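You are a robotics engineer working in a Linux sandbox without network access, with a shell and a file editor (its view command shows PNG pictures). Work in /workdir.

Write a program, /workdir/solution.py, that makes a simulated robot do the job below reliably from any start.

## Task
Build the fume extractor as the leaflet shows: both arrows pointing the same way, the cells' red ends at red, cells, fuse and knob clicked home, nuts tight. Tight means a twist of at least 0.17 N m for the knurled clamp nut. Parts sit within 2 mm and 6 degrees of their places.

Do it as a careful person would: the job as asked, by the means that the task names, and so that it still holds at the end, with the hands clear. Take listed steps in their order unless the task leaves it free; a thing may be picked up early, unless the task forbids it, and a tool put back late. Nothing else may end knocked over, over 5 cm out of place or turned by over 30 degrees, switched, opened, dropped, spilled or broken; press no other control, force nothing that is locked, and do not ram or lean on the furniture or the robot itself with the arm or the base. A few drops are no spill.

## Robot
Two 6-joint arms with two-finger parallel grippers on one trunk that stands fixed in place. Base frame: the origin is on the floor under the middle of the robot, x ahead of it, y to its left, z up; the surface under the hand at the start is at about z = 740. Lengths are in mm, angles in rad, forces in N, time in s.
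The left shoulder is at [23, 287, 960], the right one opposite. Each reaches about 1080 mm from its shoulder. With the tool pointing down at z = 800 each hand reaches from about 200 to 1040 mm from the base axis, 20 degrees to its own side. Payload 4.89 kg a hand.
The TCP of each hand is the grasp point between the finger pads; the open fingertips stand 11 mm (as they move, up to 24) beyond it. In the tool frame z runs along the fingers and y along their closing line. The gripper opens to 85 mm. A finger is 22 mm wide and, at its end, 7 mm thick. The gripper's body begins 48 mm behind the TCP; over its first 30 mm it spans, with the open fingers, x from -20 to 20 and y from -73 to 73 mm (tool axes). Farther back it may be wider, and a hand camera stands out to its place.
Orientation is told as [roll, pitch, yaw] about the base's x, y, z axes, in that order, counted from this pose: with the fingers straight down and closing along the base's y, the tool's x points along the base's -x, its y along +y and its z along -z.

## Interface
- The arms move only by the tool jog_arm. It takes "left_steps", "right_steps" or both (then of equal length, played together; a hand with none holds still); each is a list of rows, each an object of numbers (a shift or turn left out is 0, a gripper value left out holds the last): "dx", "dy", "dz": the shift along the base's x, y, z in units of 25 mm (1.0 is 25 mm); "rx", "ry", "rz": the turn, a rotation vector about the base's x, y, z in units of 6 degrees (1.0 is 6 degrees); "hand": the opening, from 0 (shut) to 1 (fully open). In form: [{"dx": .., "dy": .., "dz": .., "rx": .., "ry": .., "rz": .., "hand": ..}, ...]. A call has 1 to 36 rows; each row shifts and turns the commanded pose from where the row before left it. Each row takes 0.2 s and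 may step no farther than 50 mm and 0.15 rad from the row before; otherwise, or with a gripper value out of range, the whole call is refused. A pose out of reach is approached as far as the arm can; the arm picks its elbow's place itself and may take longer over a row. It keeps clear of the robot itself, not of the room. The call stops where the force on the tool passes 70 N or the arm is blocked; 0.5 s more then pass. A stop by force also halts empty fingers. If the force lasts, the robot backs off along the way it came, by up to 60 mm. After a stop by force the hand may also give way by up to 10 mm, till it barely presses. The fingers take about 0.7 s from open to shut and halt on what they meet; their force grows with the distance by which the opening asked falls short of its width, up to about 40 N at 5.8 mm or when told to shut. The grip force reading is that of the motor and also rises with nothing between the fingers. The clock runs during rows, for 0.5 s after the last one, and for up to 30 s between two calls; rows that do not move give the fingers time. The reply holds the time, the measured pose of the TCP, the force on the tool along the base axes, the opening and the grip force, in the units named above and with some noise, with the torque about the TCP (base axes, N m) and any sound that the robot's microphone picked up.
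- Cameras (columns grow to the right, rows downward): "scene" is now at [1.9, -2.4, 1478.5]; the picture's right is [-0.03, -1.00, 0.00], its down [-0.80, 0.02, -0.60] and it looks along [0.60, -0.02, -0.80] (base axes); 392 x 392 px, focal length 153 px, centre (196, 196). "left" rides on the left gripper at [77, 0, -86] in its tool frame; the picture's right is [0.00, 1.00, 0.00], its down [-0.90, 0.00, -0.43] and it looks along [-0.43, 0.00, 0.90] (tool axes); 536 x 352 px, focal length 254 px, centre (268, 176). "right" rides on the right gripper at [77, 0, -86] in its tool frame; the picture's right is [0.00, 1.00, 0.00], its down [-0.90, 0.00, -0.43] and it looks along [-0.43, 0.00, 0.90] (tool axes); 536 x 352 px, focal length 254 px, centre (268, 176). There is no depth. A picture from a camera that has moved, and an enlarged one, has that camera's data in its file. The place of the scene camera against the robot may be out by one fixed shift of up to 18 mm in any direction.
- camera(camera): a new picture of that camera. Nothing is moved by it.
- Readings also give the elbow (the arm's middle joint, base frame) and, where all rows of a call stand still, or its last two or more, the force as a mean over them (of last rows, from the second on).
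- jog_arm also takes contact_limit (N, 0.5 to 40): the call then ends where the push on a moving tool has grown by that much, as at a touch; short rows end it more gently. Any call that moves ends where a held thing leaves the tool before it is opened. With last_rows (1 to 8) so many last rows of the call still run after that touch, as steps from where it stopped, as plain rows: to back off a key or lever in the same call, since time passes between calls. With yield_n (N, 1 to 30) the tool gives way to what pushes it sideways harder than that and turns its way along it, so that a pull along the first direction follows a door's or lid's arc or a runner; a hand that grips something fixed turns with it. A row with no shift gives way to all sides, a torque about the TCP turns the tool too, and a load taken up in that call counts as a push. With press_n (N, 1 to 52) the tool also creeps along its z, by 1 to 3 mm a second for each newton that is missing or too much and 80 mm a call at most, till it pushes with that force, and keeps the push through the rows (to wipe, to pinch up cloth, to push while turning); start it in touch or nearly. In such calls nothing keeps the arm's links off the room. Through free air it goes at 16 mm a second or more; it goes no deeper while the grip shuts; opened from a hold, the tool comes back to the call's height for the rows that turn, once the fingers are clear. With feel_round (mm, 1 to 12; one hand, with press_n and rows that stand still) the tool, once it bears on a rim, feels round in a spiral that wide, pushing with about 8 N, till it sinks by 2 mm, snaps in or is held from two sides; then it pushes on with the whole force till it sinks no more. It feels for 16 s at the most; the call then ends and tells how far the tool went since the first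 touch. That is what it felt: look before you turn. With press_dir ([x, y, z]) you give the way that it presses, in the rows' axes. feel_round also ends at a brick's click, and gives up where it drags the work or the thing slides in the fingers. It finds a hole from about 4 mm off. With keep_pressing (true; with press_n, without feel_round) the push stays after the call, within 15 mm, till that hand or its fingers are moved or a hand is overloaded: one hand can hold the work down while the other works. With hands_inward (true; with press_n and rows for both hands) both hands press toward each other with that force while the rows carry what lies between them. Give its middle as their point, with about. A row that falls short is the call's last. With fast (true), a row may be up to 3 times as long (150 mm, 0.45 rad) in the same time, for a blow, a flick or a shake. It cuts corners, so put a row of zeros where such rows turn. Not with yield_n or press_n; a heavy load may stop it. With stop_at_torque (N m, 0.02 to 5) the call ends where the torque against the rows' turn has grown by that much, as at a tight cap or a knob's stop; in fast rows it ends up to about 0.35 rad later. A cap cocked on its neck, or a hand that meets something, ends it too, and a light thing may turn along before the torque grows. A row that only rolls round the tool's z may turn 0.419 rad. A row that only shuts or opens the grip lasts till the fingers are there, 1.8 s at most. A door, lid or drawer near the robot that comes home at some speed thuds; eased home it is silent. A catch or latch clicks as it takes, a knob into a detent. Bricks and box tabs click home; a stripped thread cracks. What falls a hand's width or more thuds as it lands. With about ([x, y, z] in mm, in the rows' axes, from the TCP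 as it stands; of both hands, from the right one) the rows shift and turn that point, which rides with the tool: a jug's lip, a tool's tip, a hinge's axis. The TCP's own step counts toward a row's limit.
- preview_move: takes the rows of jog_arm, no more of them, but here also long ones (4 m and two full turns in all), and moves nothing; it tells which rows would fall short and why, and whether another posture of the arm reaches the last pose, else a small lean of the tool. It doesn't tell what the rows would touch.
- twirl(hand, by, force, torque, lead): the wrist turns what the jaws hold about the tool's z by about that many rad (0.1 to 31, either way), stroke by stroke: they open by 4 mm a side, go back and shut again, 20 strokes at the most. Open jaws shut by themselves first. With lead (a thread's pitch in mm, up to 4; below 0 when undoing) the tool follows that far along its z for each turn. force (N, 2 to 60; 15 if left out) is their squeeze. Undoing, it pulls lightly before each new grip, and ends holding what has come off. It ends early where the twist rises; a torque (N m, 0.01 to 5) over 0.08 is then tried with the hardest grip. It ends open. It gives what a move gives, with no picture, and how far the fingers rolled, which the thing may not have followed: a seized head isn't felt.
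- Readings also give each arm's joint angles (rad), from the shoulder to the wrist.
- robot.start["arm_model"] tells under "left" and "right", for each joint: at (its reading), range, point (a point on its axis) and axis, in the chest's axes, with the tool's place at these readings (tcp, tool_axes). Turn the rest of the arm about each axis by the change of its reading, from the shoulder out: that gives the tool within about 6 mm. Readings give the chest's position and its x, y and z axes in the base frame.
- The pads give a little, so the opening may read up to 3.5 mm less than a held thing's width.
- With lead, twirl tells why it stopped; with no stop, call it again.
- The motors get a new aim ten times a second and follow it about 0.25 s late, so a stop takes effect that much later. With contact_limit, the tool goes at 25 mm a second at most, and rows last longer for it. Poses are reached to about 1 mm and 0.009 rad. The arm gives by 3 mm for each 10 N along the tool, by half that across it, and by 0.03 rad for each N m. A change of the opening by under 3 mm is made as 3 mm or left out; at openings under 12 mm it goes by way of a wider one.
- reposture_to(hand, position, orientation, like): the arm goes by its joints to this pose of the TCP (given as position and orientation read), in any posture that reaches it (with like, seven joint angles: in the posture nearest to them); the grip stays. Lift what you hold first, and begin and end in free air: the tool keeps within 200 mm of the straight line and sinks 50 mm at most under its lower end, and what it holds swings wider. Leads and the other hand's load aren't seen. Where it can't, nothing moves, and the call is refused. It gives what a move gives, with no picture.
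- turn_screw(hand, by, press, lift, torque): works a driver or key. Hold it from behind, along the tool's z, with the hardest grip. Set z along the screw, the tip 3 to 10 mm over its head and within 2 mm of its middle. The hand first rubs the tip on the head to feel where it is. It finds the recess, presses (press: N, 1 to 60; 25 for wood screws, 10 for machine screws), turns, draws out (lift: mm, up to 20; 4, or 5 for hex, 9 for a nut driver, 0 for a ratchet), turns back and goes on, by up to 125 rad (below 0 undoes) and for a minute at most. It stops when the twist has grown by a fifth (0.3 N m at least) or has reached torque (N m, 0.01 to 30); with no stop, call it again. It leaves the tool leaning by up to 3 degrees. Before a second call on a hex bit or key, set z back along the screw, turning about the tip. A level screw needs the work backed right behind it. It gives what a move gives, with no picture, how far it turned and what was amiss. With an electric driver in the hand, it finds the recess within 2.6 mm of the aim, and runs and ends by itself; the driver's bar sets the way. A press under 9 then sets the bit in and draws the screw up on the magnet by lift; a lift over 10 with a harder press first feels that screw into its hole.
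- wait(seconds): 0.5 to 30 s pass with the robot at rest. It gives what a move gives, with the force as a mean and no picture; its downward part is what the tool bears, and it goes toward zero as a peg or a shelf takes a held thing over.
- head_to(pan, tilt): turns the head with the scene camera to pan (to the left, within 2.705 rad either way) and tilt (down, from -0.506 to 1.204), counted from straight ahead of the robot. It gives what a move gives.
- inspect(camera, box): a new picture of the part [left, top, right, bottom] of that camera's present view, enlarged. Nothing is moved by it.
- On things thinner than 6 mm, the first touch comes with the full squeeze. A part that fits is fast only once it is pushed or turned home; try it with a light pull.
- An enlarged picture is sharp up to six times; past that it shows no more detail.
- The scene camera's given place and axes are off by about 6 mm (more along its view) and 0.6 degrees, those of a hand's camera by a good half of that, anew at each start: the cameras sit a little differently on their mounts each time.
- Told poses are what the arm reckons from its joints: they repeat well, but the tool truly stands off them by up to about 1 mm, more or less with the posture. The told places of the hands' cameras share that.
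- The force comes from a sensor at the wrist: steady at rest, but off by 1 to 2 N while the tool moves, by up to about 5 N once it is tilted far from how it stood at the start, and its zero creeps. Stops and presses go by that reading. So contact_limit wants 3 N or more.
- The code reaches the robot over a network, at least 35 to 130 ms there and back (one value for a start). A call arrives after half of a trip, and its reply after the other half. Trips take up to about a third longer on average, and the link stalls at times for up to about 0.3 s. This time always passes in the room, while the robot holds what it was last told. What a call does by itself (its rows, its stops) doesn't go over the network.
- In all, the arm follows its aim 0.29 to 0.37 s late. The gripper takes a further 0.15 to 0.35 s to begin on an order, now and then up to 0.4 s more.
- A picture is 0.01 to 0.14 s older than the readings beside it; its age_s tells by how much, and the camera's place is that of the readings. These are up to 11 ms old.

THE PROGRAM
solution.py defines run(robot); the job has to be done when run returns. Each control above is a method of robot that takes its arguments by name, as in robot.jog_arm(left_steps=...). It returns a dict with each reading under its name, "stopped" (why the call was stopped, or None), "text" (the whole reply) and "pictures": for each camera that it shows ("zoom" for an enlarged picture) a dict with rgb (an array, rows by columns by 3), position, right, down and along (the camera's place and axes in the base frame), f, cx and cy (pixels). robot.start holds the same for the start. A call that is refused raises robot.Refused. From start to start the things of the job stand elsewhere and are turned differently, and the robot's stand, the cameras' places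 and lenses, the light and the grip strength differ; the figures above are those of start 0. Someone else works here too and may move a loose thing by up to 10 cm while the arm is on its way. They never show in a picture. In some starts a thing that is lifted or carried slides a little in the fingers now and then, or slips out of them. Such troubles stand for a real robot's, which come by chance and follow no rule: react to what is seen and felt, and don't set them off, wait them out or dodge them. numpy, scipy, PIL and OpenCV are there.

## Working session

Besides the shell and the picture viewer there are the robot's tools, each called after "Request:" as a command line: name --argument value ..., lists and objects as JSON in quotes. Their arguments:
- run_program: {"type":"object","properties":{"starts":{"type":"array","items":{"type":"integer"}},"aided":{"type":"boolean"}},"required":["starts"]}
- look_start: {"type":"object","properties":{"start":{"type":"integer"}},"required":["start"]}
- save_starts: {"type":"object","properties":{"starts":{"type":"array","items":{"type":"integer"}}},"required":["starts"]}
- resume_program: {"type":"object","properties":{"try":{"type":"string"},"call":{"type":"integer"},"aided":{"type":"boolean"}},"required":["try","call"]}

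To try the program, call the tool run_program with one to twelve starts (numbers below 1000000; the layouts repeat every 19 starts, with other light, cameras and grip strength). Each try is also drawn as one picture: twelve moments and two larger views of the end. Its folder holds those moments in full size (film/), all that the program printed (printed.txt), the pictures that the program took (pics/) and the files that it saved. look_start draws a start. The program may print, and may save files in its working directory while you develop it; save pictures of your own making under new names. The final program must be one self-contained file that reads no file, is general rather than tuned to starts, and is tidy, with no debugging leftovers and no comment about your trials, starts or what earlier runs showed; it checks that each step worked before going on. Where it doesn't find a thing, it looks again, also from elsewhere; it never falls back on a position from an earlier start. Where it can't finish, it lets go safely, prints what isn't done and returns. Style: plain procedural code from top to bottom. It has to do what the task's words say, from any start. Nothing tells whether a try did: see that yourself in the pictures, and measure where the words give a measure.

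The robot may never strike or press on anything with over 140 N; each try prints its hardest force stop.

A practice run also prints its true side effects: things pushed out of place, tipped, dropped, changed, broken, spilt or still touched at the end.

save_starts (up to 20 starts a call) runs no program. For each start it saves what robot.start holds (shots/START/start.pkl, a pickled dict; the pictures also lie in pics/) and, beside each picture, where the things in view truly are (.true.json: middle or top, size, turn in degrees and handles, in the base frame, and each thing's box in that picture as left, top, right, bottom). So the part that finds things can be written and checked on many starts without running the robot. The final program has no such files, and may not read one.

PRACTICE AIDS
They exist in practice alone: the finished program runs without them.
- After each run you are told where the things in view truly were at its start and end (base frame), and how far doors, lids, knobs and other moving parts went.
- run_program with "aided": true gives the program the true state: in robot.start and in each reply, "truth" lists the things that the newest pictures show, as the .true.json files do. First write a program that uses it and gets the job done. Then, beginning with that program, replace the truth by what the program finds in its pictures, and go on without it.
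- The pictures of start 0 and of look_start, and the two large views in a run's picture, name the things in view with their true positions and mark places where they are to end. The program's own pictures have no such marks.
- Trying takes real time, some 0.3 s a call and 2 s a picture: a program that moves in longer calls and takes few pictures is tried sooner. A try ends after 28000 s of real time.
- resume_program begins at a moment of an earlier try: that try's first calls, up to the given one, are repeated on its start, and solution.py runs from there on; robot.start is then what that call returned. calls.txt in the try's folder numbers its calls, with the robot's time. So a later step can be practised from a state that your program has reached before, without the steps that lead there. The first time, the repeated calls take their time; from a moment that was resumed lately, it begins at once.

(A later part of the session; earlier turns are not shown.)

```bash
cd /workdir && ls -la . src && wc -l src/*.py && cat build.py && cat src/a_geom.py src/ba_parts.py
```

```text
.:
total 236
drwxr-xr-x  8 agent agent  4096 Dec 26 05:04 .
drwxr-xr-x 22 root  root   4096 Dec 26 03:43 ..
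drwxr-xr-x  2 agent agent  4096 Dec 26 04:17 __pycache__
-rw-r--r--  1 agent agent  1230 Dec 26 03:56 ba0.py
-rw-r--r--  1 agent agent   429 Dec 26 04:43 build.py
-rw-r--r--  1 agent agent   176 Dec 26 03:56 cal0L.npy
-rw-r--r--  1 agent agent  1486 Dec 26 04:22 cal9.pkl
-rw-r--r--  1 agent agent  1891 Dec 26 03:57 dev.py
-rw-r--r--  1 agent agent  2393 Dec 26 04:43 devtail.py
-rw-r--r--  1 agent agent  2079 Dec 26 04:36 dv.py
-rw-r--r--  1 agent agent   628 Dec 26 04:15 dv2.py
-rw-r--r--  1 agent agent  2218 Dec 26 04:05 h0.pkl
-rw-r--r--  1 agent agent  2177 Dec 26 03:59 hfit.py
-rw-r--r--  1 agent agent  2070 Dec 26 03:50 lib0.py
-rw-r--r--  1 agent agent  3017 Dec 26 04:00 lib1.py
-rw-r--r--  1 agent agent  2589 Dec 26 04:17 lib2.py
-rw-r--r--  1 agent agent   600 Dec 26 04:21 mfit.py
-rw-r--r--  1 agent agent   582 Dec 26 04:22 mfit2.py
-rw-r--r--  1 agent agent  4505 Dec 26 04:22 mfit3.py
-rw-r--r--  1 agent agent  3412 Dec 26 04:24 mfit4.py
-rw-r--r--  1 agent agent   681 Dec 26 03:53 mont.py
-rw-r--r--  1 agent agent   936 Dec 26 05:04 off.py
-rw-r--r--  1 agent agent  3066 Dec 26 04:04 pfit.py
drwxr-xr-x  2 agent agent  4096 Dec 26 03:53 pics
drwxr-xr-x 21 agent agent  4096 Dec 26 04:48 runs
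drwxr-xr-x 21 agent agent  4096 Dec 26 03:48 shots
-rw-r--r--  1 agent agent 60733 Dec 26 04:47 solution.py
drwxr-xr-x  2 agent agent  4096 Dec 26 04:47 src
drwxr-xr-x  3 agent agent  4096 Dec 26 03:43 start0
-rw-r--r--  1 agent agent  1148 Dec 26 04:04 t1.py
-rw-r--r--  1 agent agent  1444 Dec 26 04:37 t10.py
-rw-r--r--  1 agent agent  1293 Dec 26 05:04 t11.py
-rw-r--r--  1 agent agent  2034 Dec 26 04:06 t2.py
-rw-r--r--  1 agent agent   822 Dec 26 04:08 t3.py
-rw-r--r--  1 agent agent   500 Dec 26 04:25 t4.py
-rw-r--r--  1 agent agent  1071 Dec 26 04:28 t5.py
-rw-r--r--  1 agent agent  1101 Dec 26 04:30 t6.py
-rw-r--r--  1 agent agent   903 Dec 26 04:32 t7.py
-rw-r--r--  1 agent agent   870 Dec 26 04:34 t8.py
-rw-r--r--  1 agent agent  1331 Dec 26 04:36 t9.py
-rw-r--r--  1 agent agent   920 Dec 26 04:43 x1.py
-rw-r--r--  1 agent agent  1357 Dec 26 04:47 x2.py
-rw-r--r--  1 agent agent  4171 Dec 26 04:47 xlib.py

src:
total 80
drwxr-xr-x 2 agent agent 4096 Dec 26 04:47 .
drwxr-xr-x 8 agent agent 4096 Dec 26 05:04 ..
-rw-r--r-- 1 agent agent 6249 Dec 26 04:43 a_geom.py
-rw-r--r-- 1 agent agent 5213 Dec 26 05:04 ba_parts.py
-rw-r--r-- 1 agent agent 6850 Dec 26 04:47 bb_kinds.py
-rw-r--r-- 1 agent agent 5684 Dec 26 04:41 ca_fit.py
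-rw-r--r-- 1 agent agent 6579 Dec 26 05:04 cb_find.py
-rw-r--r-- 1 agent agent 4012 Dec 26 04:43 d_arm.py
-rw-r--r-- 1 agent agent 9938 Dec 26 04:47 e_room.py
-rw-r--r-- 1 agent agent 6535 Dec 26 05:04 f_start.py
-rw-r--r-- 1 agent agent 6067 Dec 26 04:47 g_plan.py
  162 src/a_geom.py
   92 src/ba_parts.py
  126 src/bb_kinds.py
  112 src/ca_fit.py
  118 src/cb_find.py
   89 src/d_arm.py
  195 src/e_room.py
  129 src/f_start.py
  136 src/g_plan.py
 1159 total
"""build.py [experiment.py] : joins src into solution.py, with the development tail and an experiment if one is named"""
import sys, glob
s=''.join(open(f).read() for f in sorted(glob.glob('/workdir/src/*.py')))
if len(sys.argv)>1:
    s+=open('/workdir/devtail.py').read()
    for f in sys.argv[1:]: s+='\n'+open(f).read()
open('/workdir/solution.py','w').write(s); compile(s,'solution.py','exec'); print(s.count('\n'),'lines')
import functools
import itertools
from types import SimpleNamespace

import cv2
import numpy as np
from scipy.optimize import least_squares
from scipy.spatial import ConvexHull
from scipy.spatial.transform import Rotation

X, Y, Z = np.eye(3)
TABLE = 740.0
S = SimpleNamespace()  # the robot, its last readings, and what is known of the scene
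MOUNT = {}  # for each camera, how it truly sits against its told pose


# ---------------------------------------------------------------- poses (4 x 4, mm)

def frame(p=(0, 0, 0), R=None):
    T = np.eye(4)
    T[:3, 3] = p
    if R is not None:
        T[:3, :3] = R
    return T


def turn(axis, degrees):
    """A pose that turns about an axis through the origin."""
    return frame(R=Rotation.from_rotvec(unit(axis) * np.radians(degrees)).as_matrix())


def shift(x=0.0, y=0.0, z=0.0):
    return frame((x, y, z))


def nudge(step):
    """The pose for three shifts and a rotation vector."""
    return frame(step[:3], Rotation.from_rotvec(step[3:]).as_matrix())


def difference(T):
    """The three shifts and the rotation vector of a pose."""
    return np.r_[T[:3, 3], Rotation.from_matrix(T[:3, :3]).as_rotvec()]


def inv(T):
    return frame(-T[:3, :3].T @ T[:3, 3], T[:3, :3].T)


def carry(T, points):
    return np.asarray(points, float) @ T[:3, :3].T + T[:3, 3]


def unit(v):
    v = np.asarray(v, float)
    return v / np.maximum(np.linalg.norm(v, axis=-1, keepdims=True), 1e-9)


def angle(a, b):
    return np.degrees(np.arccos(np.clip(unit(a) @ unit(b), -1, 1)))


def axes(p, y, z):
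    """The pose at p with this z axis, its y axis as near to y as can be."""
    z = unit(z)
    x = unit(np.cross(y, z))
    return frame(p, np.stack([x, np.cross(z, x), z], 1))


# ---------------------------------------------------------------- shapes

def box(x0, x1, y0, y1, z0, z1):
    return np.array(list(itertools.product((x0, x1), (y0, y1), (z0, z1))), float)


def ring(radius, z, x=0.0, y=0.0, sides=32):
    a = np.arange(sides) * 2 * np.pi / sides
    return np.stack([x + radius * np.cos(a), y + radius * np.sin(a), np.full(sides, float(z))], 1)


def rod(radius, z0, z1, x=0.0, y=0.0, sides=32):
    return np.r_[ring(radius, z0, x, y, sides), ring(radius, z1, x, y, sides)]


def oblong(x0, x1, y0, y1, z):
    return np.array([(x0, y0, z), (x1, y0, z), (x1, y1, z), (x0, y1, z)], float)


def shape(solids, marks=(), spacing=1.5, plain=()):
    """A model from convex solids and flat marks (outline, normal), with points along its edges.
    The plain solids only hide things: their edges are not looked for."""
    edges, planes = [], []
    for count, corners in enumerate(list(solids) + list(plain)):
        hull = ConvexHull(corners)
        planes.append(np.unique(hull.equations.round(6), axis=0))
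        normals = hull.equations[:, :3]
        for i, neighbours in enumerate(hull.neighbors if count < len(solids) else ()):
            for k, j in enumerate(neighbours):
                bend = normals[i] @ normals[j]
                if j > i and bend < 0.99999:
                    a, b = corners[np.delete(hull.simplices[i], k)]
                    edges.append((a, b, normals[i], normals[j], bend < 0.75))
    for outline, normal in marks:
        edges += [(a, b, normal, normal, True) for a, b in zip(outline, np.roll(outline, -1, 0))]
    rows = []
    for a, b, n1, n2, sharp in edges:
        n = max(1, int(np.linalg.norm(b - a) / spacing))
        rows += [np.r_[a + (b - a) * (k + 0.5) / n, unit(b - a), n1, n2, sharp] for k in range(n)]
    rows = np.array(rows).reshape(-1, 13)
    corners = list(solids) + list(plain)
    middles = np.array([c.mean(0) for c in corners])
    return SimpleNamespace(corners=corners, planes=planes, middles=middles, points=rows[:, :3], along=rows[:, 3:6],
                           radii=np.array([np.linalg.norm(c - m, axis=1).max() for c, m in zip(corners, middles)]),
                           n1=rows[:, 6:9], n2=rows[:, 9:12], sharp=rows[:, 12] > 0, hull=np.vstack(corners))


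def hidden(model, T, points, eye, margin=-0.15):
    """Which points the model at pose T hides from the eye."""
    local, eye = carry(inv(T), points), carry(inv(T), eye)
    out = np.zeros(len(points), bool)
    middle = local.mean(0)
    share = np.clip((model.middles - middle) @ (eye - middle) / np.sum((eye - middle) ** 2), 0, 1)
    apart = np.linalg.norm(model.middles - middle - share[:, None] * (eye - middle), axis=1) - model.radii - margin
    for k in np.flatnonzero(apart < np.linalg.norm(local - middle, axis=1).max()):
        planes = model.planes[k]
        start = local @ planes[:, :3].T + planes[:, 3] - margin
        end = planes[:, :3] @ eye + planes[:, 3] - margin
        near = np.flatnonzero(~((start > 0) & (end > 0)).any(1) & ~out)
        start = start[near]
        cross = start / np.where(np.abs(start - end) < 1e-9, 1e-9, start - end)
        out[near] = np.where(start > 0, cross, 0).max(1) < np.where(end > 0, cross, 1).min(1)
    return out


def skin(solid, count=120):
    """Points spread over a convex solid's surface, with their normals."""
    hull = ConvexHull(solid)
    a, b, c = np.moveaxis(solid[hull.simplices], 1, 0)
    area = np.cumsum(np.linalg.norm(np.cross(b - a, c - a), axis=1))
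    k = np.arange(count) + 0.5
    face = np.searchsorted(area, k / count * area[-1])
    u, v = np.sqrt(k * 0.7549 % 1)[:, None], (k * 0.5698 % 1)[:, None]
    return a[face] * (1 - u) + b[face] * u * (1 - v) + c[face] * u * v, hull.equations[face, :3]


def block(x, y, half_x, half_y, height):
    return box(x - half_x, x + half_x, y - half_y, y + half_y, 0, height)


def rounded(half_x, half_y, radius, z0, z1):
    return np.array([(sx * (half_x - radius + radius * np.cos(a)), sy * (half_y - radius + radius * np.sin(a)), z)
                     for sx in (-1, 1) for sy in (-1, 1) for a in np.radians([0, 22.5, 45, 67.5, 90]) for z in (z0, z1)])


def along_y(points):
    """The same shape with its y and z changed over."""
    return np.asarray(points, float)[:, [0, 2, 1]]


def arrow(tail, neck, point, shaft, head, z):
    return np.array([(shaft, tail, z), (shaft, neck, z), (head, neck, z), (0, point, z),
                     (-head, neck, z), (-shaft, neck, z), (-shaft, tail, z)], float)


# ---------------------------------------------------------------- the housing and its board
# Housing axes: the origin lies on the board under its middle, x runs from the cells to the duct, the air goes to -y.

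DUCT_X, DUCT_TOP, FLOOR, BOARD = 32.0, 64.75, 4.0, 10.0
SLOTS = [(-63.4, 3), (-35.6, 25), (-4.4, 10), (21.4, 14), (45.1, 6), (63.4, 3)]
STUDS = [(-7.4, -57.9), (71.4, 57.9)]
HOLDERS = [(-28.0, 36.0), (-61.0, 36.0)]
SHAFT, SOCKET = (-50.0, -58.0), (-50.0, -28.0)
RACK = [(-124, 10), (-80, 3), (-30, 25), (22, 6), (66, 3), (112, 14)]
RACK_Y = 160.0


def housing_model():
    solids = [box(-79.7, 80, -77.7, 77.7, 0, FLOOR), box(-75.5, -24.3, -75.5, -12.4, FLOOR, 23.6),
              box(-4.6, 4.6, -12, 12, 23.6, 32) + (*SOCKET, 0), np.r_[rod(3, 23.6, 34.5, *SHAFT, 16), ring(2.3, 35.3, *SHAFT, 16)]]
    ends = [-71.25] + [y + side * (thick / 2 + 0.33) for y, thick in SLOTS for side in (-1, 1)] + [71.25]
    for side in (-1, 1):
        rib, wall, outside = DUCT_X + side * np.array([26.4, 30.4, 34.45])
        solids.append(box(wall, outside, -71.25, 71.25, FLOOR, DUCT_TOP))
        solids += [np.r_[box(rib, wall, a, b, FLOOR, 61.5), oblong(rib, wall, a + 1.6, b - 1.6, 64.55)]
                   for a, b in zip(ends[::2], ends[1::2])]
    for x, y in STUDS:
        solids += [rod(7, FLOOR, DUCT_TOP + 0.2, x, y), rod(2.45, DUCT_TOP, 72.2, x, y, 16)]
    marks = [(carry(shift(-2.45, 0, 45.3) @ turn(Y, -90), arrow(22, -4.2, -22.3, 4.2, 11.5, 0)), -X)]
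    marks += [(oblong(-0.55, 0.55, y - 2.7, y + 2.7, 32) + (*SOCKET, 0), Z) for y in (-4.6, 4.6)]
    for x, y in HOLDERS:
        for side in (-1, 1):
            solids.append(box(x - 10.7, x + 10.7, y + side * 33.35, y + side * 36.85, FLOOR, 22.85))
            solids += [box(x + side * 9.8, x + side * 12.4, y + at - 2.85, y + at + 2.85, FLOOR, 17.6) for at in (-24, 24)]
        marks += [(oblong(x - 3.3, x + 3.3, 21.45, 23.15, FLOOR), Z), (oblong(x - 0.85, x + 0.85, 19, 25.6, FLOOR), Z)]
    return shape(solids, marks, spacing=2.0)


def board_model():
    """The board with its rack, cradles, rests and stops."""
    solids = [box(-152, 148, -220, 220, -BOARD, 0), block(-124, -40, 6, 13, 8)]
    for side in (-1, 1):
        solids += [block(x + side * (thick / 2 + 2.6), RACK_Y, 1.9, 21.8, 13) for x, thick in RACK]
        solids.append(block(66 + side * 36, -160, 4, 30, 8))
        for other in (-1, 1):
            solids += [block(x + other * 11.1, -160 + side * 24, 1.45, 3, 13) for x in (-78, -38)]
            solids += [block(side * 83.6, other * 51, 3, 10, 6), block(side * 52, other * 81.5, 10, 3, 6)]
        solids += [block(x, -160 + side * 24, 9.7, 3, 3.5) for x in (-78, -38)]
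    return shape([], plain=solids)


HOUSING, FIXTURES = housing_model(), board_model()
RAISED = shape([], plain=FIXTURES.corners[1:])
LEAFLET = shape([], plain=[np.r_[oblong(160, 400, -270, 270, -BOARD), oblong(340, 400, -270, 270, 270)]])


# ---------------------------------------------------------------- the gripper, in the tool's axes

FULL_OPENING, PAD_HALF = 85.0, 11.0
CAMERA = axes((76.6, 0, -86.2), (-0.9028, 0, -0.43), (-0.43, 0, 0.9028))


def fingertip(opening):
    """How far the fingertips stand beyond the TCP."""
    return np.sqrt(57.5 ** 2 - (opening / 2 - 5.7) ** 2) - 33.15


def both_sides(solids):
    return [solid * (1, side, 1) for solid in solids for side in (-1, 1)]


def crust(solids, spacing):
    """Points all over the solids' faces and edges."""
    faces = [skin(solid, int(ConvexHull(solid).area / (1.5 * spacing) ** 2))[0] for solid in solids]
    return np.vstack([*solids, *faces, shape(solids, spacing=spacing).points])


@functools.cache
def gripper(opening):
    """The hand at an opening: its pads as a camera sees them, what of it blocks the view, and points that must stay clear."""
    y, z = opening / 2, fingertip(opening)
    outline = [(x, z - 37.3) for x in (-PAD_HALF, PAD_HALF)]
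    outline += [(side * (6 + 5 * np.cos(a)), z - 5 + 5 * np.sin(a)) for side in (-1, 1) for a in np.radians([0, 30, 60, 90])]
    pads = [np.array([(u, y + depth, v) for u, v in outline for depth in layer]) for layer in ((0, 1.55), (1.55, 6.6))]
    elbow = 62 + 0.14 * opening
    fingers = [box(-PAD_HALF, PAD_HALF, y, y + 7, z - 37.5, z),
               np.r_[oblong(-7, 7, y + 6, y + 13, z - 6.5), box(-8, 8, y + 3, y + 32, z - 56, z - 44)]]
    links = [np.r_[box(-15, 15, y + 1, y + 14, z - 50, z - 37), box(-20, 20, 8, 21, -82, -66)],
             np.r_[box(-13, 13, y + 20, y + 33, z - 56, z - 44), box(-17, 17, 40, elbow, -86, -60)]]
    body = [np.r_[oblong(-20, 20, -22, 22, -48), box(-20, 20, -42, 42, -101, -76)], rod(39, -165, -101, sides=16),
            box(-58, -32, -18, 18, -120, -82), box(36, 70, -8, 8, -126, -100),
            np.array([(u, side * 15, v) for u, v in ((63, -94), (87, -82), (99, -105), (77, -115)) for side in (-1, 1)], float)]
    return SimpleNamespace(pads=shape(both_sides(pads), spacing=1.0), blind=shape([], plain=both_sides(fingers + links) + body[:1]),
                           fingers=crust(both_sides(fingers), 2.0), body=crust(both_sides(links) + body, 6.0),
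                           whole=shape([], plain=both_sides(fingers + links) + body))
```

```bash
cd /workdir && cat src/bb_kinds.py src/ca_fit.py
```

```text
# ---------------------------------------------------------------- the loose parts, each in the axes it has when built in

def spins(axis, count):
    return [turn(axis, 360 * k / count) for k in range(count)]


def upright(up):
    """The turn that brings this axis of a part to the top."""
    return inv(axes((0, 0, 0), X if abs(up[1]) > 0.9 else Y, up))


def patch(points, normal):
    return np.asarray(points, float), np.tile(normal, (len(points), 1))


def hold(tip, closing, approach, width, cost=0.0, give=2):
    """A way to hold a part, with either finger on either side. G is the tool's pose in the part's axes.
    tip: where the middle of the fingers' ends comes. give: how much higher they may take it."""
    return [SimpleNamespace(G=axes(tip, side * closing, approach) @ shift(z=-fingertip(width)), width=width, cost=cost,
                            give=give, low=False) for side in (1, -1)]


def leaning(corner, closing, up, toward, degrees, width, cost, low=False):
    """A hold for turning a part over: the hand leans from up toward another axis, its pads' lowest corner at corner.
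    low: the corner must come as near to the ground as it can."""
    s, c = np.sin(np.radians(degrees)), np.cos(np.radians(degrees))
    holds = hold(corner + PAD_HALF * (s * up - c * toward), closing, -c * up - s * toward, width, cost)
    for way in holds:
        way.low = low
    return holds


def rolling(ground, up, radius, degrees, cost):
    """A leaning hold that stays clear of the ground both while a round part stands on this end and while it lies."""
    corner = (ground + 1.3 * up) * Z + (2 * PAD_HALF * np.cos(np.radians(degrees)) - radius + 1.3) * Y
    return leaning(corner, X, up * Z, Y, degrees, 2 * radius, cost)


def kind(name, model, paint, alike, ups, holds, round_about=None):
    """paint: colours with the spots that show them. alike: the turns that leave the part as it was.
    ups: the axes that may point up while it lies. round_about: the axis of a round part."""
    middle = (model.hull.min(0) + model.hull.max(0)) / 2
    size = np.ptp(model.hull, axis=0).max()
    rests, turns = [], np.array(alike)[:, :3, :3]
    for up, yaw in itertools.product(ups, range(0, 360, 10 if size > 50 else 15)):
        rest = turn(Z, yaw) @ upright(up)
        if all(np.einsum("ij,kij->k", other[:3, :3].T @ rest[:3, :3], turns).max() < 2.99 for other in rests):
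            rests.append(rest)
    return SimpleNamespace(name=name, model=model, paint=paint, alike=alike, ups=ups, rests=rests, holds=holds,
                           round_about=round_about, middle=middle, size=size, crust=crust(model.corners, 4.0))


def plate_kind(name, thick, colour, inner):
    body = box(-30, 30, -thick / 2, thick / 2, -30, 30)
    marks = [(along_y(outline) + side * thick / 2 * Y, side * Y) for outline in inner for side in (-1, 1)]
    points, normals = skin(body, 500)
    rim = np.abs(points[:, [0, 2]]).max(1) > 26.5
    return kind(name, shape([body], marks), [(colour, points[rim], normals[rim])],
                [a @ b for a in spins(Y, 4) for b in spins(Z, 2)], [Z, Y], hold(24.5 * Z, Y, -Z, thick, give=1))


def fan_kind():
    body = along_y(rounded(30, 30, 2.3, -12.5, 12.5))
    marks = [(carry(side, arrow(10.6, -1.95, -10.8, 1.8, 5.55, 30)), side[:3, 2]) for side in spins(Y, 4)]
    marks += [(along_y(ring(radius, side * 12.5)), side * Y) for radius, side in ((27.85, 1), (27.85, -1), (11, -1))]
    paint = [("black", *skin(body)), ("white", *patch(along_y(ring(6, -12.5, sides=8)), -Y)),
             ("black", *patch(along_y(ring(6, 12.5, sides=8)), Y))]
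    for side in spins(Y, 4):
        head = np.array([(-3, -3.6, 30), (3, -3.6, 30), (0, -6, 30)])
        paint += [("white", *patch(carry(side, head), side[:3, 2])),
                  ("black", *patch(carry(side, head[:2] * (1.3, -1, 1)), side[:3, 2]))]
    holds = hold(17 * Z, Y, -Z, 25, give=4)
    for side, degrees in itertools.product((-1, 1), (35, 45, 55)):
        holds += leaning(14 * Z - side * 7 * Y, X, side * Y, Z, degrees, 60, 10)
    return kind("fan", shape([body], marks), paint, spins(Y, 4), [Z, Y, -Y], holds)


def cell_kind():
    red, purple = along_y(rod(9.25, -31.85, -22.3)), along_y(rod(9.25, -22.3, 31.85))
    model = shape([red, purple], [(along_y(ring(6.85, 31.85)), Y)], 1.2, plain=[along_y(rod(3.9, -33.2, -31.85, sides=8))])
    holds = [way for along in (0, -5, 5) for way in hold(along * Y - 4.5 * Z, X, -Z, 18.5, abs(along), give=1)]
    return kind("cell", model, [("purple", *skin(purple)), ("red", *skin(red))], spins(Y, 72), [Z], holds, Y)


def fuse_kind():
    body = box(-2.3, 2.3, -9.4, 9.4, 6.5, 18.5)
    blades = [box(-0.33, 0.33, y - 2.6, y + 2.6, 0, 6.5) for y in (-4.6, 4.6)]
    holds = hold(9 * Z, X, -Z, 5) + hold((-1.3, 0, 12.5), Y, -X, 19, 30)
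    for degrees in (30, 38, 45):
        holds += leaning(np.array([-1.3, 0, 16.5]), Y, X, Z, degrees, 19, degrees / 3, low=True)
    return kind("fuse", shape([body] + blades, spacing=0.7), [("yellow", *skin(body))], spins(Z, 2), [X, Z], holds)


def knob_kind():
    body = np.r_[rod(9.8, 0, 15.3), ring(9.3, 15.8)]
    paint = [("red", *skin(body)), ("red", *patch(ring(1.5, 15.8, sides=6), Z)), ("hole", *patch(ring(1.5, 0, sides=6), -Z))]
    holds = hold(4 * Z, X, -Z, 20, give=4)
    for ground, up, degrees in ((0, 1, 60), (0, 1, 45), (15.8, -1, 60), (15.8, -1, 45)):
        holds += rolling(ground, up, 10, degrees, 10)
    return kind("knob", shape([body], [(ring(3.15, 0, sides=16), -Z)], 0.8), paint, spins(Z, 24), [Z, X, -Z], holds, Z)


def nut_kind():
    body, hub = carry(turn(Z, 15), rod(12, 6, 16, sides=12)), rod(6.5, 0, 6)
    marks = [(ring(2.8, 0, sides=16), -Z), (ring(2.8, 16, sides=16), Z)]
    holds = hold(6 * Z, X, -Z, 23.2, give=3) + rolling(0, 1, 11.6, 45, 10) + rolling(0, 1, 11.6, 55, 10)
    holds += rolling(16, -1, 11.6, 60, 10) + rolling(16, -1, 11.6, 54, 16)
    return kind("nut", shape([body, hub], marks, 0.8), [("black", *skin(body)), ("black", *skin(hub))],
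                spins(Z, 12), [Z, X, -Z], holds, Z)


def cover_kind():
    plate, handle = rounded(47.45, 71.45, 5, 0, 4), box(-6, 6, -19.8, 19.8, 4, 25.6)
    marks = [(ring(2.9, 4, side * 39.45, side * 57.9, 16), Z) for side in (-1, 1)]
    return kind("cover", shape([plate, handle], marks, 2.0), [("grey", *skin(plate))], spins(Z, 2), [Z],
                hold(8 * Z, X, -Z, 12, give=4) + hold(8 * Z, Y, -Z, 40, 5, give=4))


FRAME = [oblong(-26, 26, -26, 26, 0)]
FAN, CELL, FUSE, KNOB, NUT, COVER = fan_kind(), cell_kind(), fuse_kind(), knob_kind(), nut_kind(), cover_kind()
DUST = plate_kind("dust filter", 6, "blue", FRAME)
PLEATED = plate_kind("pleated filter", 14, "pale", FRAME)
CARBON = plate_kind("carbon filter", 10, "green", FRAME)
GUARD = plate_kind("wire guard", 3, "plain", [ring(radius, 0) for radius in (27, 20.7, 14.1)])

# ---------------------------------------------------------------- fitting models to pictures

def eye_of(view):
    """The true pose of the camera that took the view."""
    return view.told @ MOUNT[view.camera]


def project(view, points):
    local = carry(inv(eye_of(view)), points)
    return local[..., :2] / np.maximum(local[..., 2:], 1.0) * view.f + view.middle


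def sight(view, pixel):
    """The camera's place and the direction of the ray through a pixel."""
    eye = eye_of(view)
    flat = (np.asarray(pixel, float) - view.middle) / view.f
    return eye[:3, 3], unit(np.concatenate([flat, np.ones_like(flat[..., :1])], -1) @ eye[:3, :3].T)


def on_level(view, pixel, height):
    origin, ray = sight(view, pixel)
    return origin + ray * ((height - origin[2]) / np.minimum(ray[..., 2:], -1e-3))


def inside(view, pixels, border=3):
    return ((pixels > border) & (pixels < np.array(view.rgb.shape[1::-1]) - border)).all(-1)


def sample(image, pixels):
    where = (pixels - 0.5).astype(np.float32)
    return cv2.remap(image, where[..., 0], where[..., 1], cv2.INTER_LINEAR, borderMode=cv2.BORDER_REPLICATE)


def unhidden(view, points, index, others):
    """Those of the indices whose points the view shows."""
    index = index[inside(view, project(view, points[index]))]
    for model, pose, margin in [(model, pose, -0.15) for model, pose in others] + view.blinds:
        if len(index):
            index = index[~hidden(model, pose, points[index], eye_of(view)[:3, 3], margin)]
    return index


def edges_in_view(model, T, view, others=(), most=10 ** 6):
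    """The indices of the model's edge points that the view should show."""
    to_eye = unit(carry(inv(T), eye_of(view)[:3, 3]) - model.points)
    a, b = (model.n1 * to_eye).sum(1), (model.n2 * to_eye).sum(1)
    shown = (a * b < 0) | (model.sharp & (np.minimum(a, b) > 0))
    index = np.flatnonzero(shown & (np.abs((model.along * to_eye).sum(1)) < 0.96))
    return unhidden(view, carry(T, model.points), index[::1 + len(index) // most], [(model, T), *others])


def find_edges(model, T, view, index, reach):
    """Looks across each edge, up to reach mm, for a step in colour.
    Gives the picture's normals, the pixels found and how clear each step is."""
    points = carry(T, model.points[index])
    pixels = project(view, points)
    along = unit(project(view, points + 0.1 * model.along[index] @ T[:3, :3].T) - pixels)
    across = along[:, ::-1] * (-1, 1)
    per_mm = view.f / np.linalg.norm(T[:3, 3] - view.told[:3, 3])
    span = max(2.0, reach * per_mm)
    step = max(0.5, span / 14)
    offsets = np.arange(-np.ceil(span / step) - 3, np.ceil(span / step) + 3.5) * step
    line = pixels[:, None] + offsets[None, :, None] * across[:, None]
    side = max(1.0, 0.45 * per_mm)
    profile = sum(sample(view.smooth, line + k * side * along[:, None]) for k in (-1, -0.5, 0, 0.5, 1)) / 5
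    slope = np.linalg.norm(profile[:, 4:] + profile[:, 3:-1] - profile[:, 1:-3] - profile[:, :-4], axis=2) / 2
    offsets = offsets[3:-3]
    before, here, after = slope[:, :-2], slope[:, 1:-1], slope[:, 2:]
    worth = np.where((here >= before) & (here > after), np.sqrt(here), 0) * np.exp(-(offsets / span) ** 2)
    best = worth.argmax(1)
    before, here, after = (s[np.arange(len(best)), best] for s in (before, here, after))
    found = offsets[best] + step * np.clip(0.5 * (before - after) / np.minimum(before + after - 2 * here, -1e-6), -0.5, 0.5)
    clear = np.where(worth.max(1) > 0, np.clip(here / view.grain - 1, 0, 2) / 2, 0)
    return across, pixels + found[:, None] * across, clear


def edge_errors(view, points, across, found):
    """Each edge's error in mm, and the direction in which its point must move to change it."""
    eye = eye_of(view)
    local = carry(inv(eye), points)
    normal = np.c_[across, -(across * (found - view.middle)).sum(1) / view.f]
    normal = unit(normal)
    return (local * normal).sum(1), normal @ eye[:3, :3].T


def fit(model, T, views, slack, reaches=(4, 2, 1, 0.6), others=(), pivot=np.eye(4)):
    """Moves the pose T till the model's edges lie on those in the views.
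    slack: how far (mm, degrees) it may be expected to move, in the axes that the pivot has in the model."""
    start = T @ pivot
    stiff = 1 / np.r_[slack[:3], np.radians(slack[3:])] ** 2
    support = 0.0
    for reach in reaches:
        shown = [(view, edges_in_view(model, T, view, others)) for view in views]
        shown = [(view, index) for view, index in shown if len(index)]
        if not shown:
            break
        points = carry(inv(pivot), np.vstack([model.points[index] for _, index in shown]))
        for _ in range(2):
            found = [find_edges(model, T, view, index, reach) for view, index in shown]
            clear = np.concatenate([f[2] for f in found])
            for width in (1.0, 0.7, 0.5):
                parts = [edge_errors(view, carry(T, model.points[index]), f[0], f[1])
                         for (view, index), f in zip(shown, found)]
                error = np.concatenate([p[0] for p in parts])
                normal = np.vstack([p[1] for p in parts]) @ (T @ pivot)[:3, :3]
                J = np.c_[normal, np.cross(points, normal)]
                weight = clear / (1 + (error / (0.6 * width * reach)) ** 2) ** 2 / (0.6 * max(reach, 0.8)) ** 2
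                pull = J.T @ (weight * error) + stiff * difference(inv(start) @ T @ pivot)
                T = T @ pivot @ nudge(-np.linalg.solve((J.T * weight) @ J + np.diag(stiff), pull)) @ inv(pivot)
        support = float(np.mean(clear * np.exp(-(error / 0.45) ** 2)))
    return SimpleNamespace(T=T, support=support, count=sum(len(index) for _, index in shown))
```

```bash
cd /workdir && cat src/cb_find.py src/d_arm.py
```

```text
# ---------------------------------------------------------------- recognising a part

COLOURS = {  # hue (degrees) with its tolerance, saturation from and to, brightness from and to (the table's is about 1)
    "red": (0, 13, 0.42, 1, 0.2, 9), "orange": (24, 10, 0.5, 1, 0.3, 9), "yellow": (50, 12, 0.45, 1, 0.35, 9),
    "green": (130, 30, 0.28, 1, 0.2, 9), "blue": (219, 14, 0.45, 1, 0.25, 9), "purple": (257, 18, 0.36, 1, 0.2, 9),
    "black": (0, 180, 0, 0.45, 0, 0.47), "grey": (0, 180, 0, 0.35, 0.28, 0.64), "white": (0, 180, 0, 0.22, 0.55, 9),
    "pale": (0, 180, 0, 0.13, 0.62, 9), "plain": (0, 180, 0, 0.3, 0.4, 9), "hole": (0, 180, 0, 1, 0, 0.48),
    "cloth": (0, 180, 0.35, 1, 0.1, 9)}


def tint(view, colour):
    """Where the view shows the colour."""
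    if colour not in view.maps:
        hue, within, least, most, dark, bright = COLOURS[colour]
        h, s, v = cv2.split(cv2.cvtColor(view.smooth / 190, cv2.COLOR_RGB2HSV))
        v /= np.clip(np.percentile(v[::4, ::4], 85), 0.95, 1.4)
        found = (np.abs((h - hue + 180) % 360 - 180) <= within) & (s >= least) & (s <= most) & (v >= dark) & (v <= bright)
        view.maps[colour] = found.astype(np.float32)
    return view.maps[colour]


def edge_maps(view, width):
    """For eight directions, where an edge that faces that way lies within about width pixels."""
    width = int(np.clip(round(width), 1, 12))
    if width not in view.maps:
        image = cv2.GaussianBlur(view.smooth, (0, 0), 0.3 + 0.15 * width)
        dx, dy = (cv2.Sobel(image, cv2.CV_32F, *order) / 8 for order in ((1, 0), (0, 1)))
        xx, yy, xy = (dx * dx).sum(2), (dy * dy).sum(2), (dx * dy).sum(2)
        strength = np.sqrt(xx + yy) * (1.5 + 0.15 * width) / view.grain
        strength = np.clip(strength - 1, 0, None) / (strength + 2)
        facing = np.arctan2(2 * xy, xx - yy)
        disc = cv2.getStructuringElement(cv2.MORPH_ELLIPSE, (width // 2 * 2 + 1,) * 2)
        maps = np.array([cv2.GaussianBlur(cv2.dilate(strength * np.clip(np.cos(facing - k * np.pi / 4), 0, 1) ** 2, disc),
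                                          (0, 0), 0.5 * width) for k in range(8)], np.float32)
        view.maps[width] = maps - 0.6 * maps.mean(0)
    return view.maps[width]


def cells_of(view, points, shifts):
    """The picture's cell for each point under each shift, as a flat index."""
    eye, (rows, columns) = eye_of(view), view.rgb.shape[:2]
    local = carry(inv(eye), points).astype(np.float32).T[:, None] + (shifts @ eye[:3, :3]).astype(np.float32).T[:, :, None]
    u, v = local[:2] * (view.f / np.maximum(local[2], 1)) + view.middle[:, None, None].astype(np.float32)
    return np.clip(v, 0, rows - 1).astype(int) * columns + np.clip(u, 0, columns - 1).astype(int)


def colour_match(paint, model, T, views, shifts, others):
    """For each shift, how well the views show the model's colours where they should."""
    total, weights = np.zeros(len(shifts)), 1e-6
    if not paint:
        return total
    points, normals = (np.vstack([p[k] for p in paint]) for k in (1, 2))
    group = np.concatenate([[k] * len(p[1]) for k, p in enumerate(paint)])
    points, normals = carry(T, points), normals @ T[:3, :3].T
    for view in views:
        facing = (unit(view.told[:3, 3] - points) * normals).sum(1)
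        index = unhidden(view, points, np.flatnonzero(facing > 0.15), [(model, T), *others])
        for k in np.unique(group[index]):
            spots = index[group[index] == k][:40]
            weight = (2.0 if k == 0 else 1.0) * facing[spots].mean() * min(1.0, len(spots) / min(8, len(paint[k][1])))
            total += weight * tint(view, paint[k][0]).ravel()[cells_of(view, points[spots], shifts)].mean(1)
            weights += weight
    return total / weights


def match(model, paint, T, views, step, counts, others=(), along=np.eye(3)):
    """Tries the pose under a grid of shifts along three axes. Gives the best score with its pose."""
    shifts = step * np.stack(np.meshgrid(*[np.arange(-n, n + 1) for n in counts]), -1).reshape(-1, 3) @ along.T
    total, seen = np.zeros(len(shifts)), 10
    for view in views:
        index = edges_in_view(model, T, view, others, most=240)
        if len(index):
            points = carry(T, model.points[index])
            run = project(view, points + 0.1 * model.along[index] @ T[:3, :3].T) - project(view, points)
            facing = np.round(np.arctan2(run[:, 0], -run[:, 1]) / (np.pi / 8)).astype(int) % 8
            maps = edge_maps(view, step * view.f / np.linalg.norm(T[:3, 3] - view.told[:3, 3]))
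            total += maps.ravel()[cells_of(view, points, shifts) + facing * maps[0].size].sum(1)
            seen += len(index)
    score = total / seen
    best = np.argsort(-score)[:150]
    score = score[best] + 0.4 * colour_match(paint, model, T, views, shifts[best], others)
    return score.max(), frame(shifts[best[score.argmax()]]) @ T


def about(point, change, T):
    """The pose T turned about a point."""
    return frame(point) @ change @ frame(-np.asarray(point)) @ T


def settle(kind, T, views, others, slack=(3, 3, 3, 8, 8, 8), reaches=(2.5, 1.5, 1, 0.6), pivot=None):
    """Fits a part from near its pose, and rates the result by edges and colours."""
    found = fit(kind.model, T, views, slack, reaches, others, frame(kind.middle) if pivot is None else pivot)
    found.colour = colour_match(kind.paint, kind.model, found.T, views, np.zeros((1, 3)), others)[0]
    found.worth = found.support * min(1.0, found.count / 60) * found.colour
    return found


def recognise(kind, poses, views, others, spread=5):
    """The best pose of the part that can be reached from these rough ones."""
    step = 1.5 + kind.size / 45
    rough = [match(kind.model, kind.paint, T, views, step, (spread, spread, 3), others) for T in poses]
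    fits = []
    for score, T in sorted(rough, key=lambda r: -r[0])[:4]:
        for degrees in (9, 9, 4):
            middle = carry(T, kind.middle)
            near = [T] + [about(middle, turn(axis, side * degrees), T) for axis in (X, Y, Z) for side in (-1, 1)]
            score, T = max((match(kind.model, kind.paint, N, views, step * 0.6, (2, 2, 2), others) for N in near),
                           key=lambda r: r[0])
        fits.append(settle(kind, T, views, others))
    return max(fits, key=lambda f: f.worth)


def lying_at(kind, place):
    """The poses in which the part might lie with its middle over a place on a surface."""
    poses = [rest @ frame(-kind.middle) for rest in kind.rests]
    return [frame(place - Z * carry(T, kind.model.hull)[:, 2].min()) @ T for T in poses]

# ---------------------------------------------------------------- the arms

SIDE = {"left": 1, "right": -1}
DOWN = frame(R=np.diag([-1.0, 1.0, -1.0]))
STILL = {"dx": 0.0}
UPPER_ARM, FOREARM, WRIST_OFFSET, WRIST, HAND = 425.0, 392.0, 134.0, 100.0, 242.0


def call(name, **arguments):
    reply = getattr(S.robot, name)(**arguments)
    if "left_position" in reply:
        S.now = reply
    return reply


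def reading(hand, name):
    return np.array(S.now[hand + "_" + name], float)


def tool(hand):
    """The tool's pose, counted the way that its camera's place is."""
    R = Rotation.from_euler("xyz", reading(hand, "orientation")).as_matrix()
    return frame(reading(hand, "position") + S.offset[hand], R) @ DOWN


def opening(hand):
    return int(round(float(reading(hand, "opening"))))


def posture(hand, T):
    """How the arm stands, elbow up, with its tool at T: its angles, its links, and whether it gets there."""
    side, z = SIDE[hand], T[:3, 2]
    shoulder = np.add(S.robot.start["arm_model"][hand]["point"][0], S.robot.start["chest position"])
    wrist = T[:3, 3] - HAND * z
    out = wrist - shoulder
    radius = max(np.hypot(out[0], out[1]), WRIST_OFFSET)
    heading = np.arctan2(out[1], out[0]) + side * np.arcsin(WRIST_OFFSET / radius)
    ahead, across = np.array([[np.cos(heading), np.sin(heading), 0], [-np.sin(heading), np.cos(heading), 0]])
    link = unit(np.cross(z, across))
    inner = wrist - WRIST * link
    end = inner + side * WRIST_OFFSET * across
    span = np.linalg.norm(end - shoulder)
    bend = np.arccos(np.clip((UPPER_ARM ** 2 + span ** 2 - FOREARM ** 2) / (2 * UPPER_ARM * span), -1, 1))
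    rise = np.arctan2((end - shoulder)[2], (end - shoulder) @ ahead) + bend
    elbow = shoulder + UPPER_ARM * (np.cos(rise) * ahead + np.sin(rise) * Z)
    angles = np.array([heading, -np.arctan2(link[2], link @ ahead), np.arcsin(np.clip(z @ across, -1, 1)),
                       np.arctan2(np.cross(link, T[:3, 0]) @ z, -link @ T[:3, 0])])
    links = [(elbow, end), (end + side * 20 * across, inner), (inner - 20 * link, wrist), (wrist - 20 * z, wrist + 70 * z)]
    good = 240 < span < UPPER_ARM + FOREARM - 8 and radius > 260 and abs(angles[2]) < 1.25 and abs(angles[3]) < 2.88
    return SimpleNamespace(angles=angles, links=links, span=span, good=good)


def between(hand, A, B, stride):
    """Poses from A to B on a straight line, the wrist turning the way that its joints allow."""
    a, b = posture(hand, A).angles, posture(hand, B).angles
    shares = np.linspace(0, 1, 9)

    def pose(share):
        angles = a + share * (b - a)
        R = Rotation.from_euler("ZYX", angles[:3]) * Rotation.from_rotvec(Z * angles[3])
        return frame(A[:3, 3] + share * (B - A)[:3, 3], R.as_matrix()) @ DOWN

    swing = 8 * max(np.linalg.norm(difference(inv(pose(s)) @ pose(t))[3:]) for s, t in zip(shares, shares[1:]))
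    count = int(np.ceil(max(1, np.linalg.norm((B - A)[:3, 3]) / stride, swing / 0.14)))
    return [pose((k + 1) / count) for k in range(count)]


def row(A, B):
    turned = Rotation.from_matrix(B[:3, :3] @ A[:3, :3].T).as_rotvec(degrees=True)
    return dict(zip(("dx", "dy", "dz", "rx", "ry", "rz"), np.r_[(B - A)[:3, 3] / 25, turned / 6].tolist()))


def move(hand, *goals, stride=45.0, width=None, rest=0, **options):
    """Takes the tool through the goals, with a pause at each corner. Tells whether it was stopped."""
    rows, pose = [], tool(hand)
    for goal in goals:
        poses = [pose] + between(hand, pose, goal, stride)
        rows += [STILL] * bool(rows) + [row(A, B) for A, B in zip(poses, poses[1:])]
        pose = goal
    rows += [STILL] * rest
    if width is not None:
        rows[0] = dict(rows[0], hand=float(width / FULL_OPENING))
    return any(call("jog_arm", **{hand + "_steps": rows[first:first + 36]}, **options)["stopped"]
               for first in range(0, len(rows), 36))


def set_grip(hand, width):
    call("jog_arm", **{hand + "_steps": [{"hand": float(np.clip(width / FULL_OPENING, 0, 1))}]})
```

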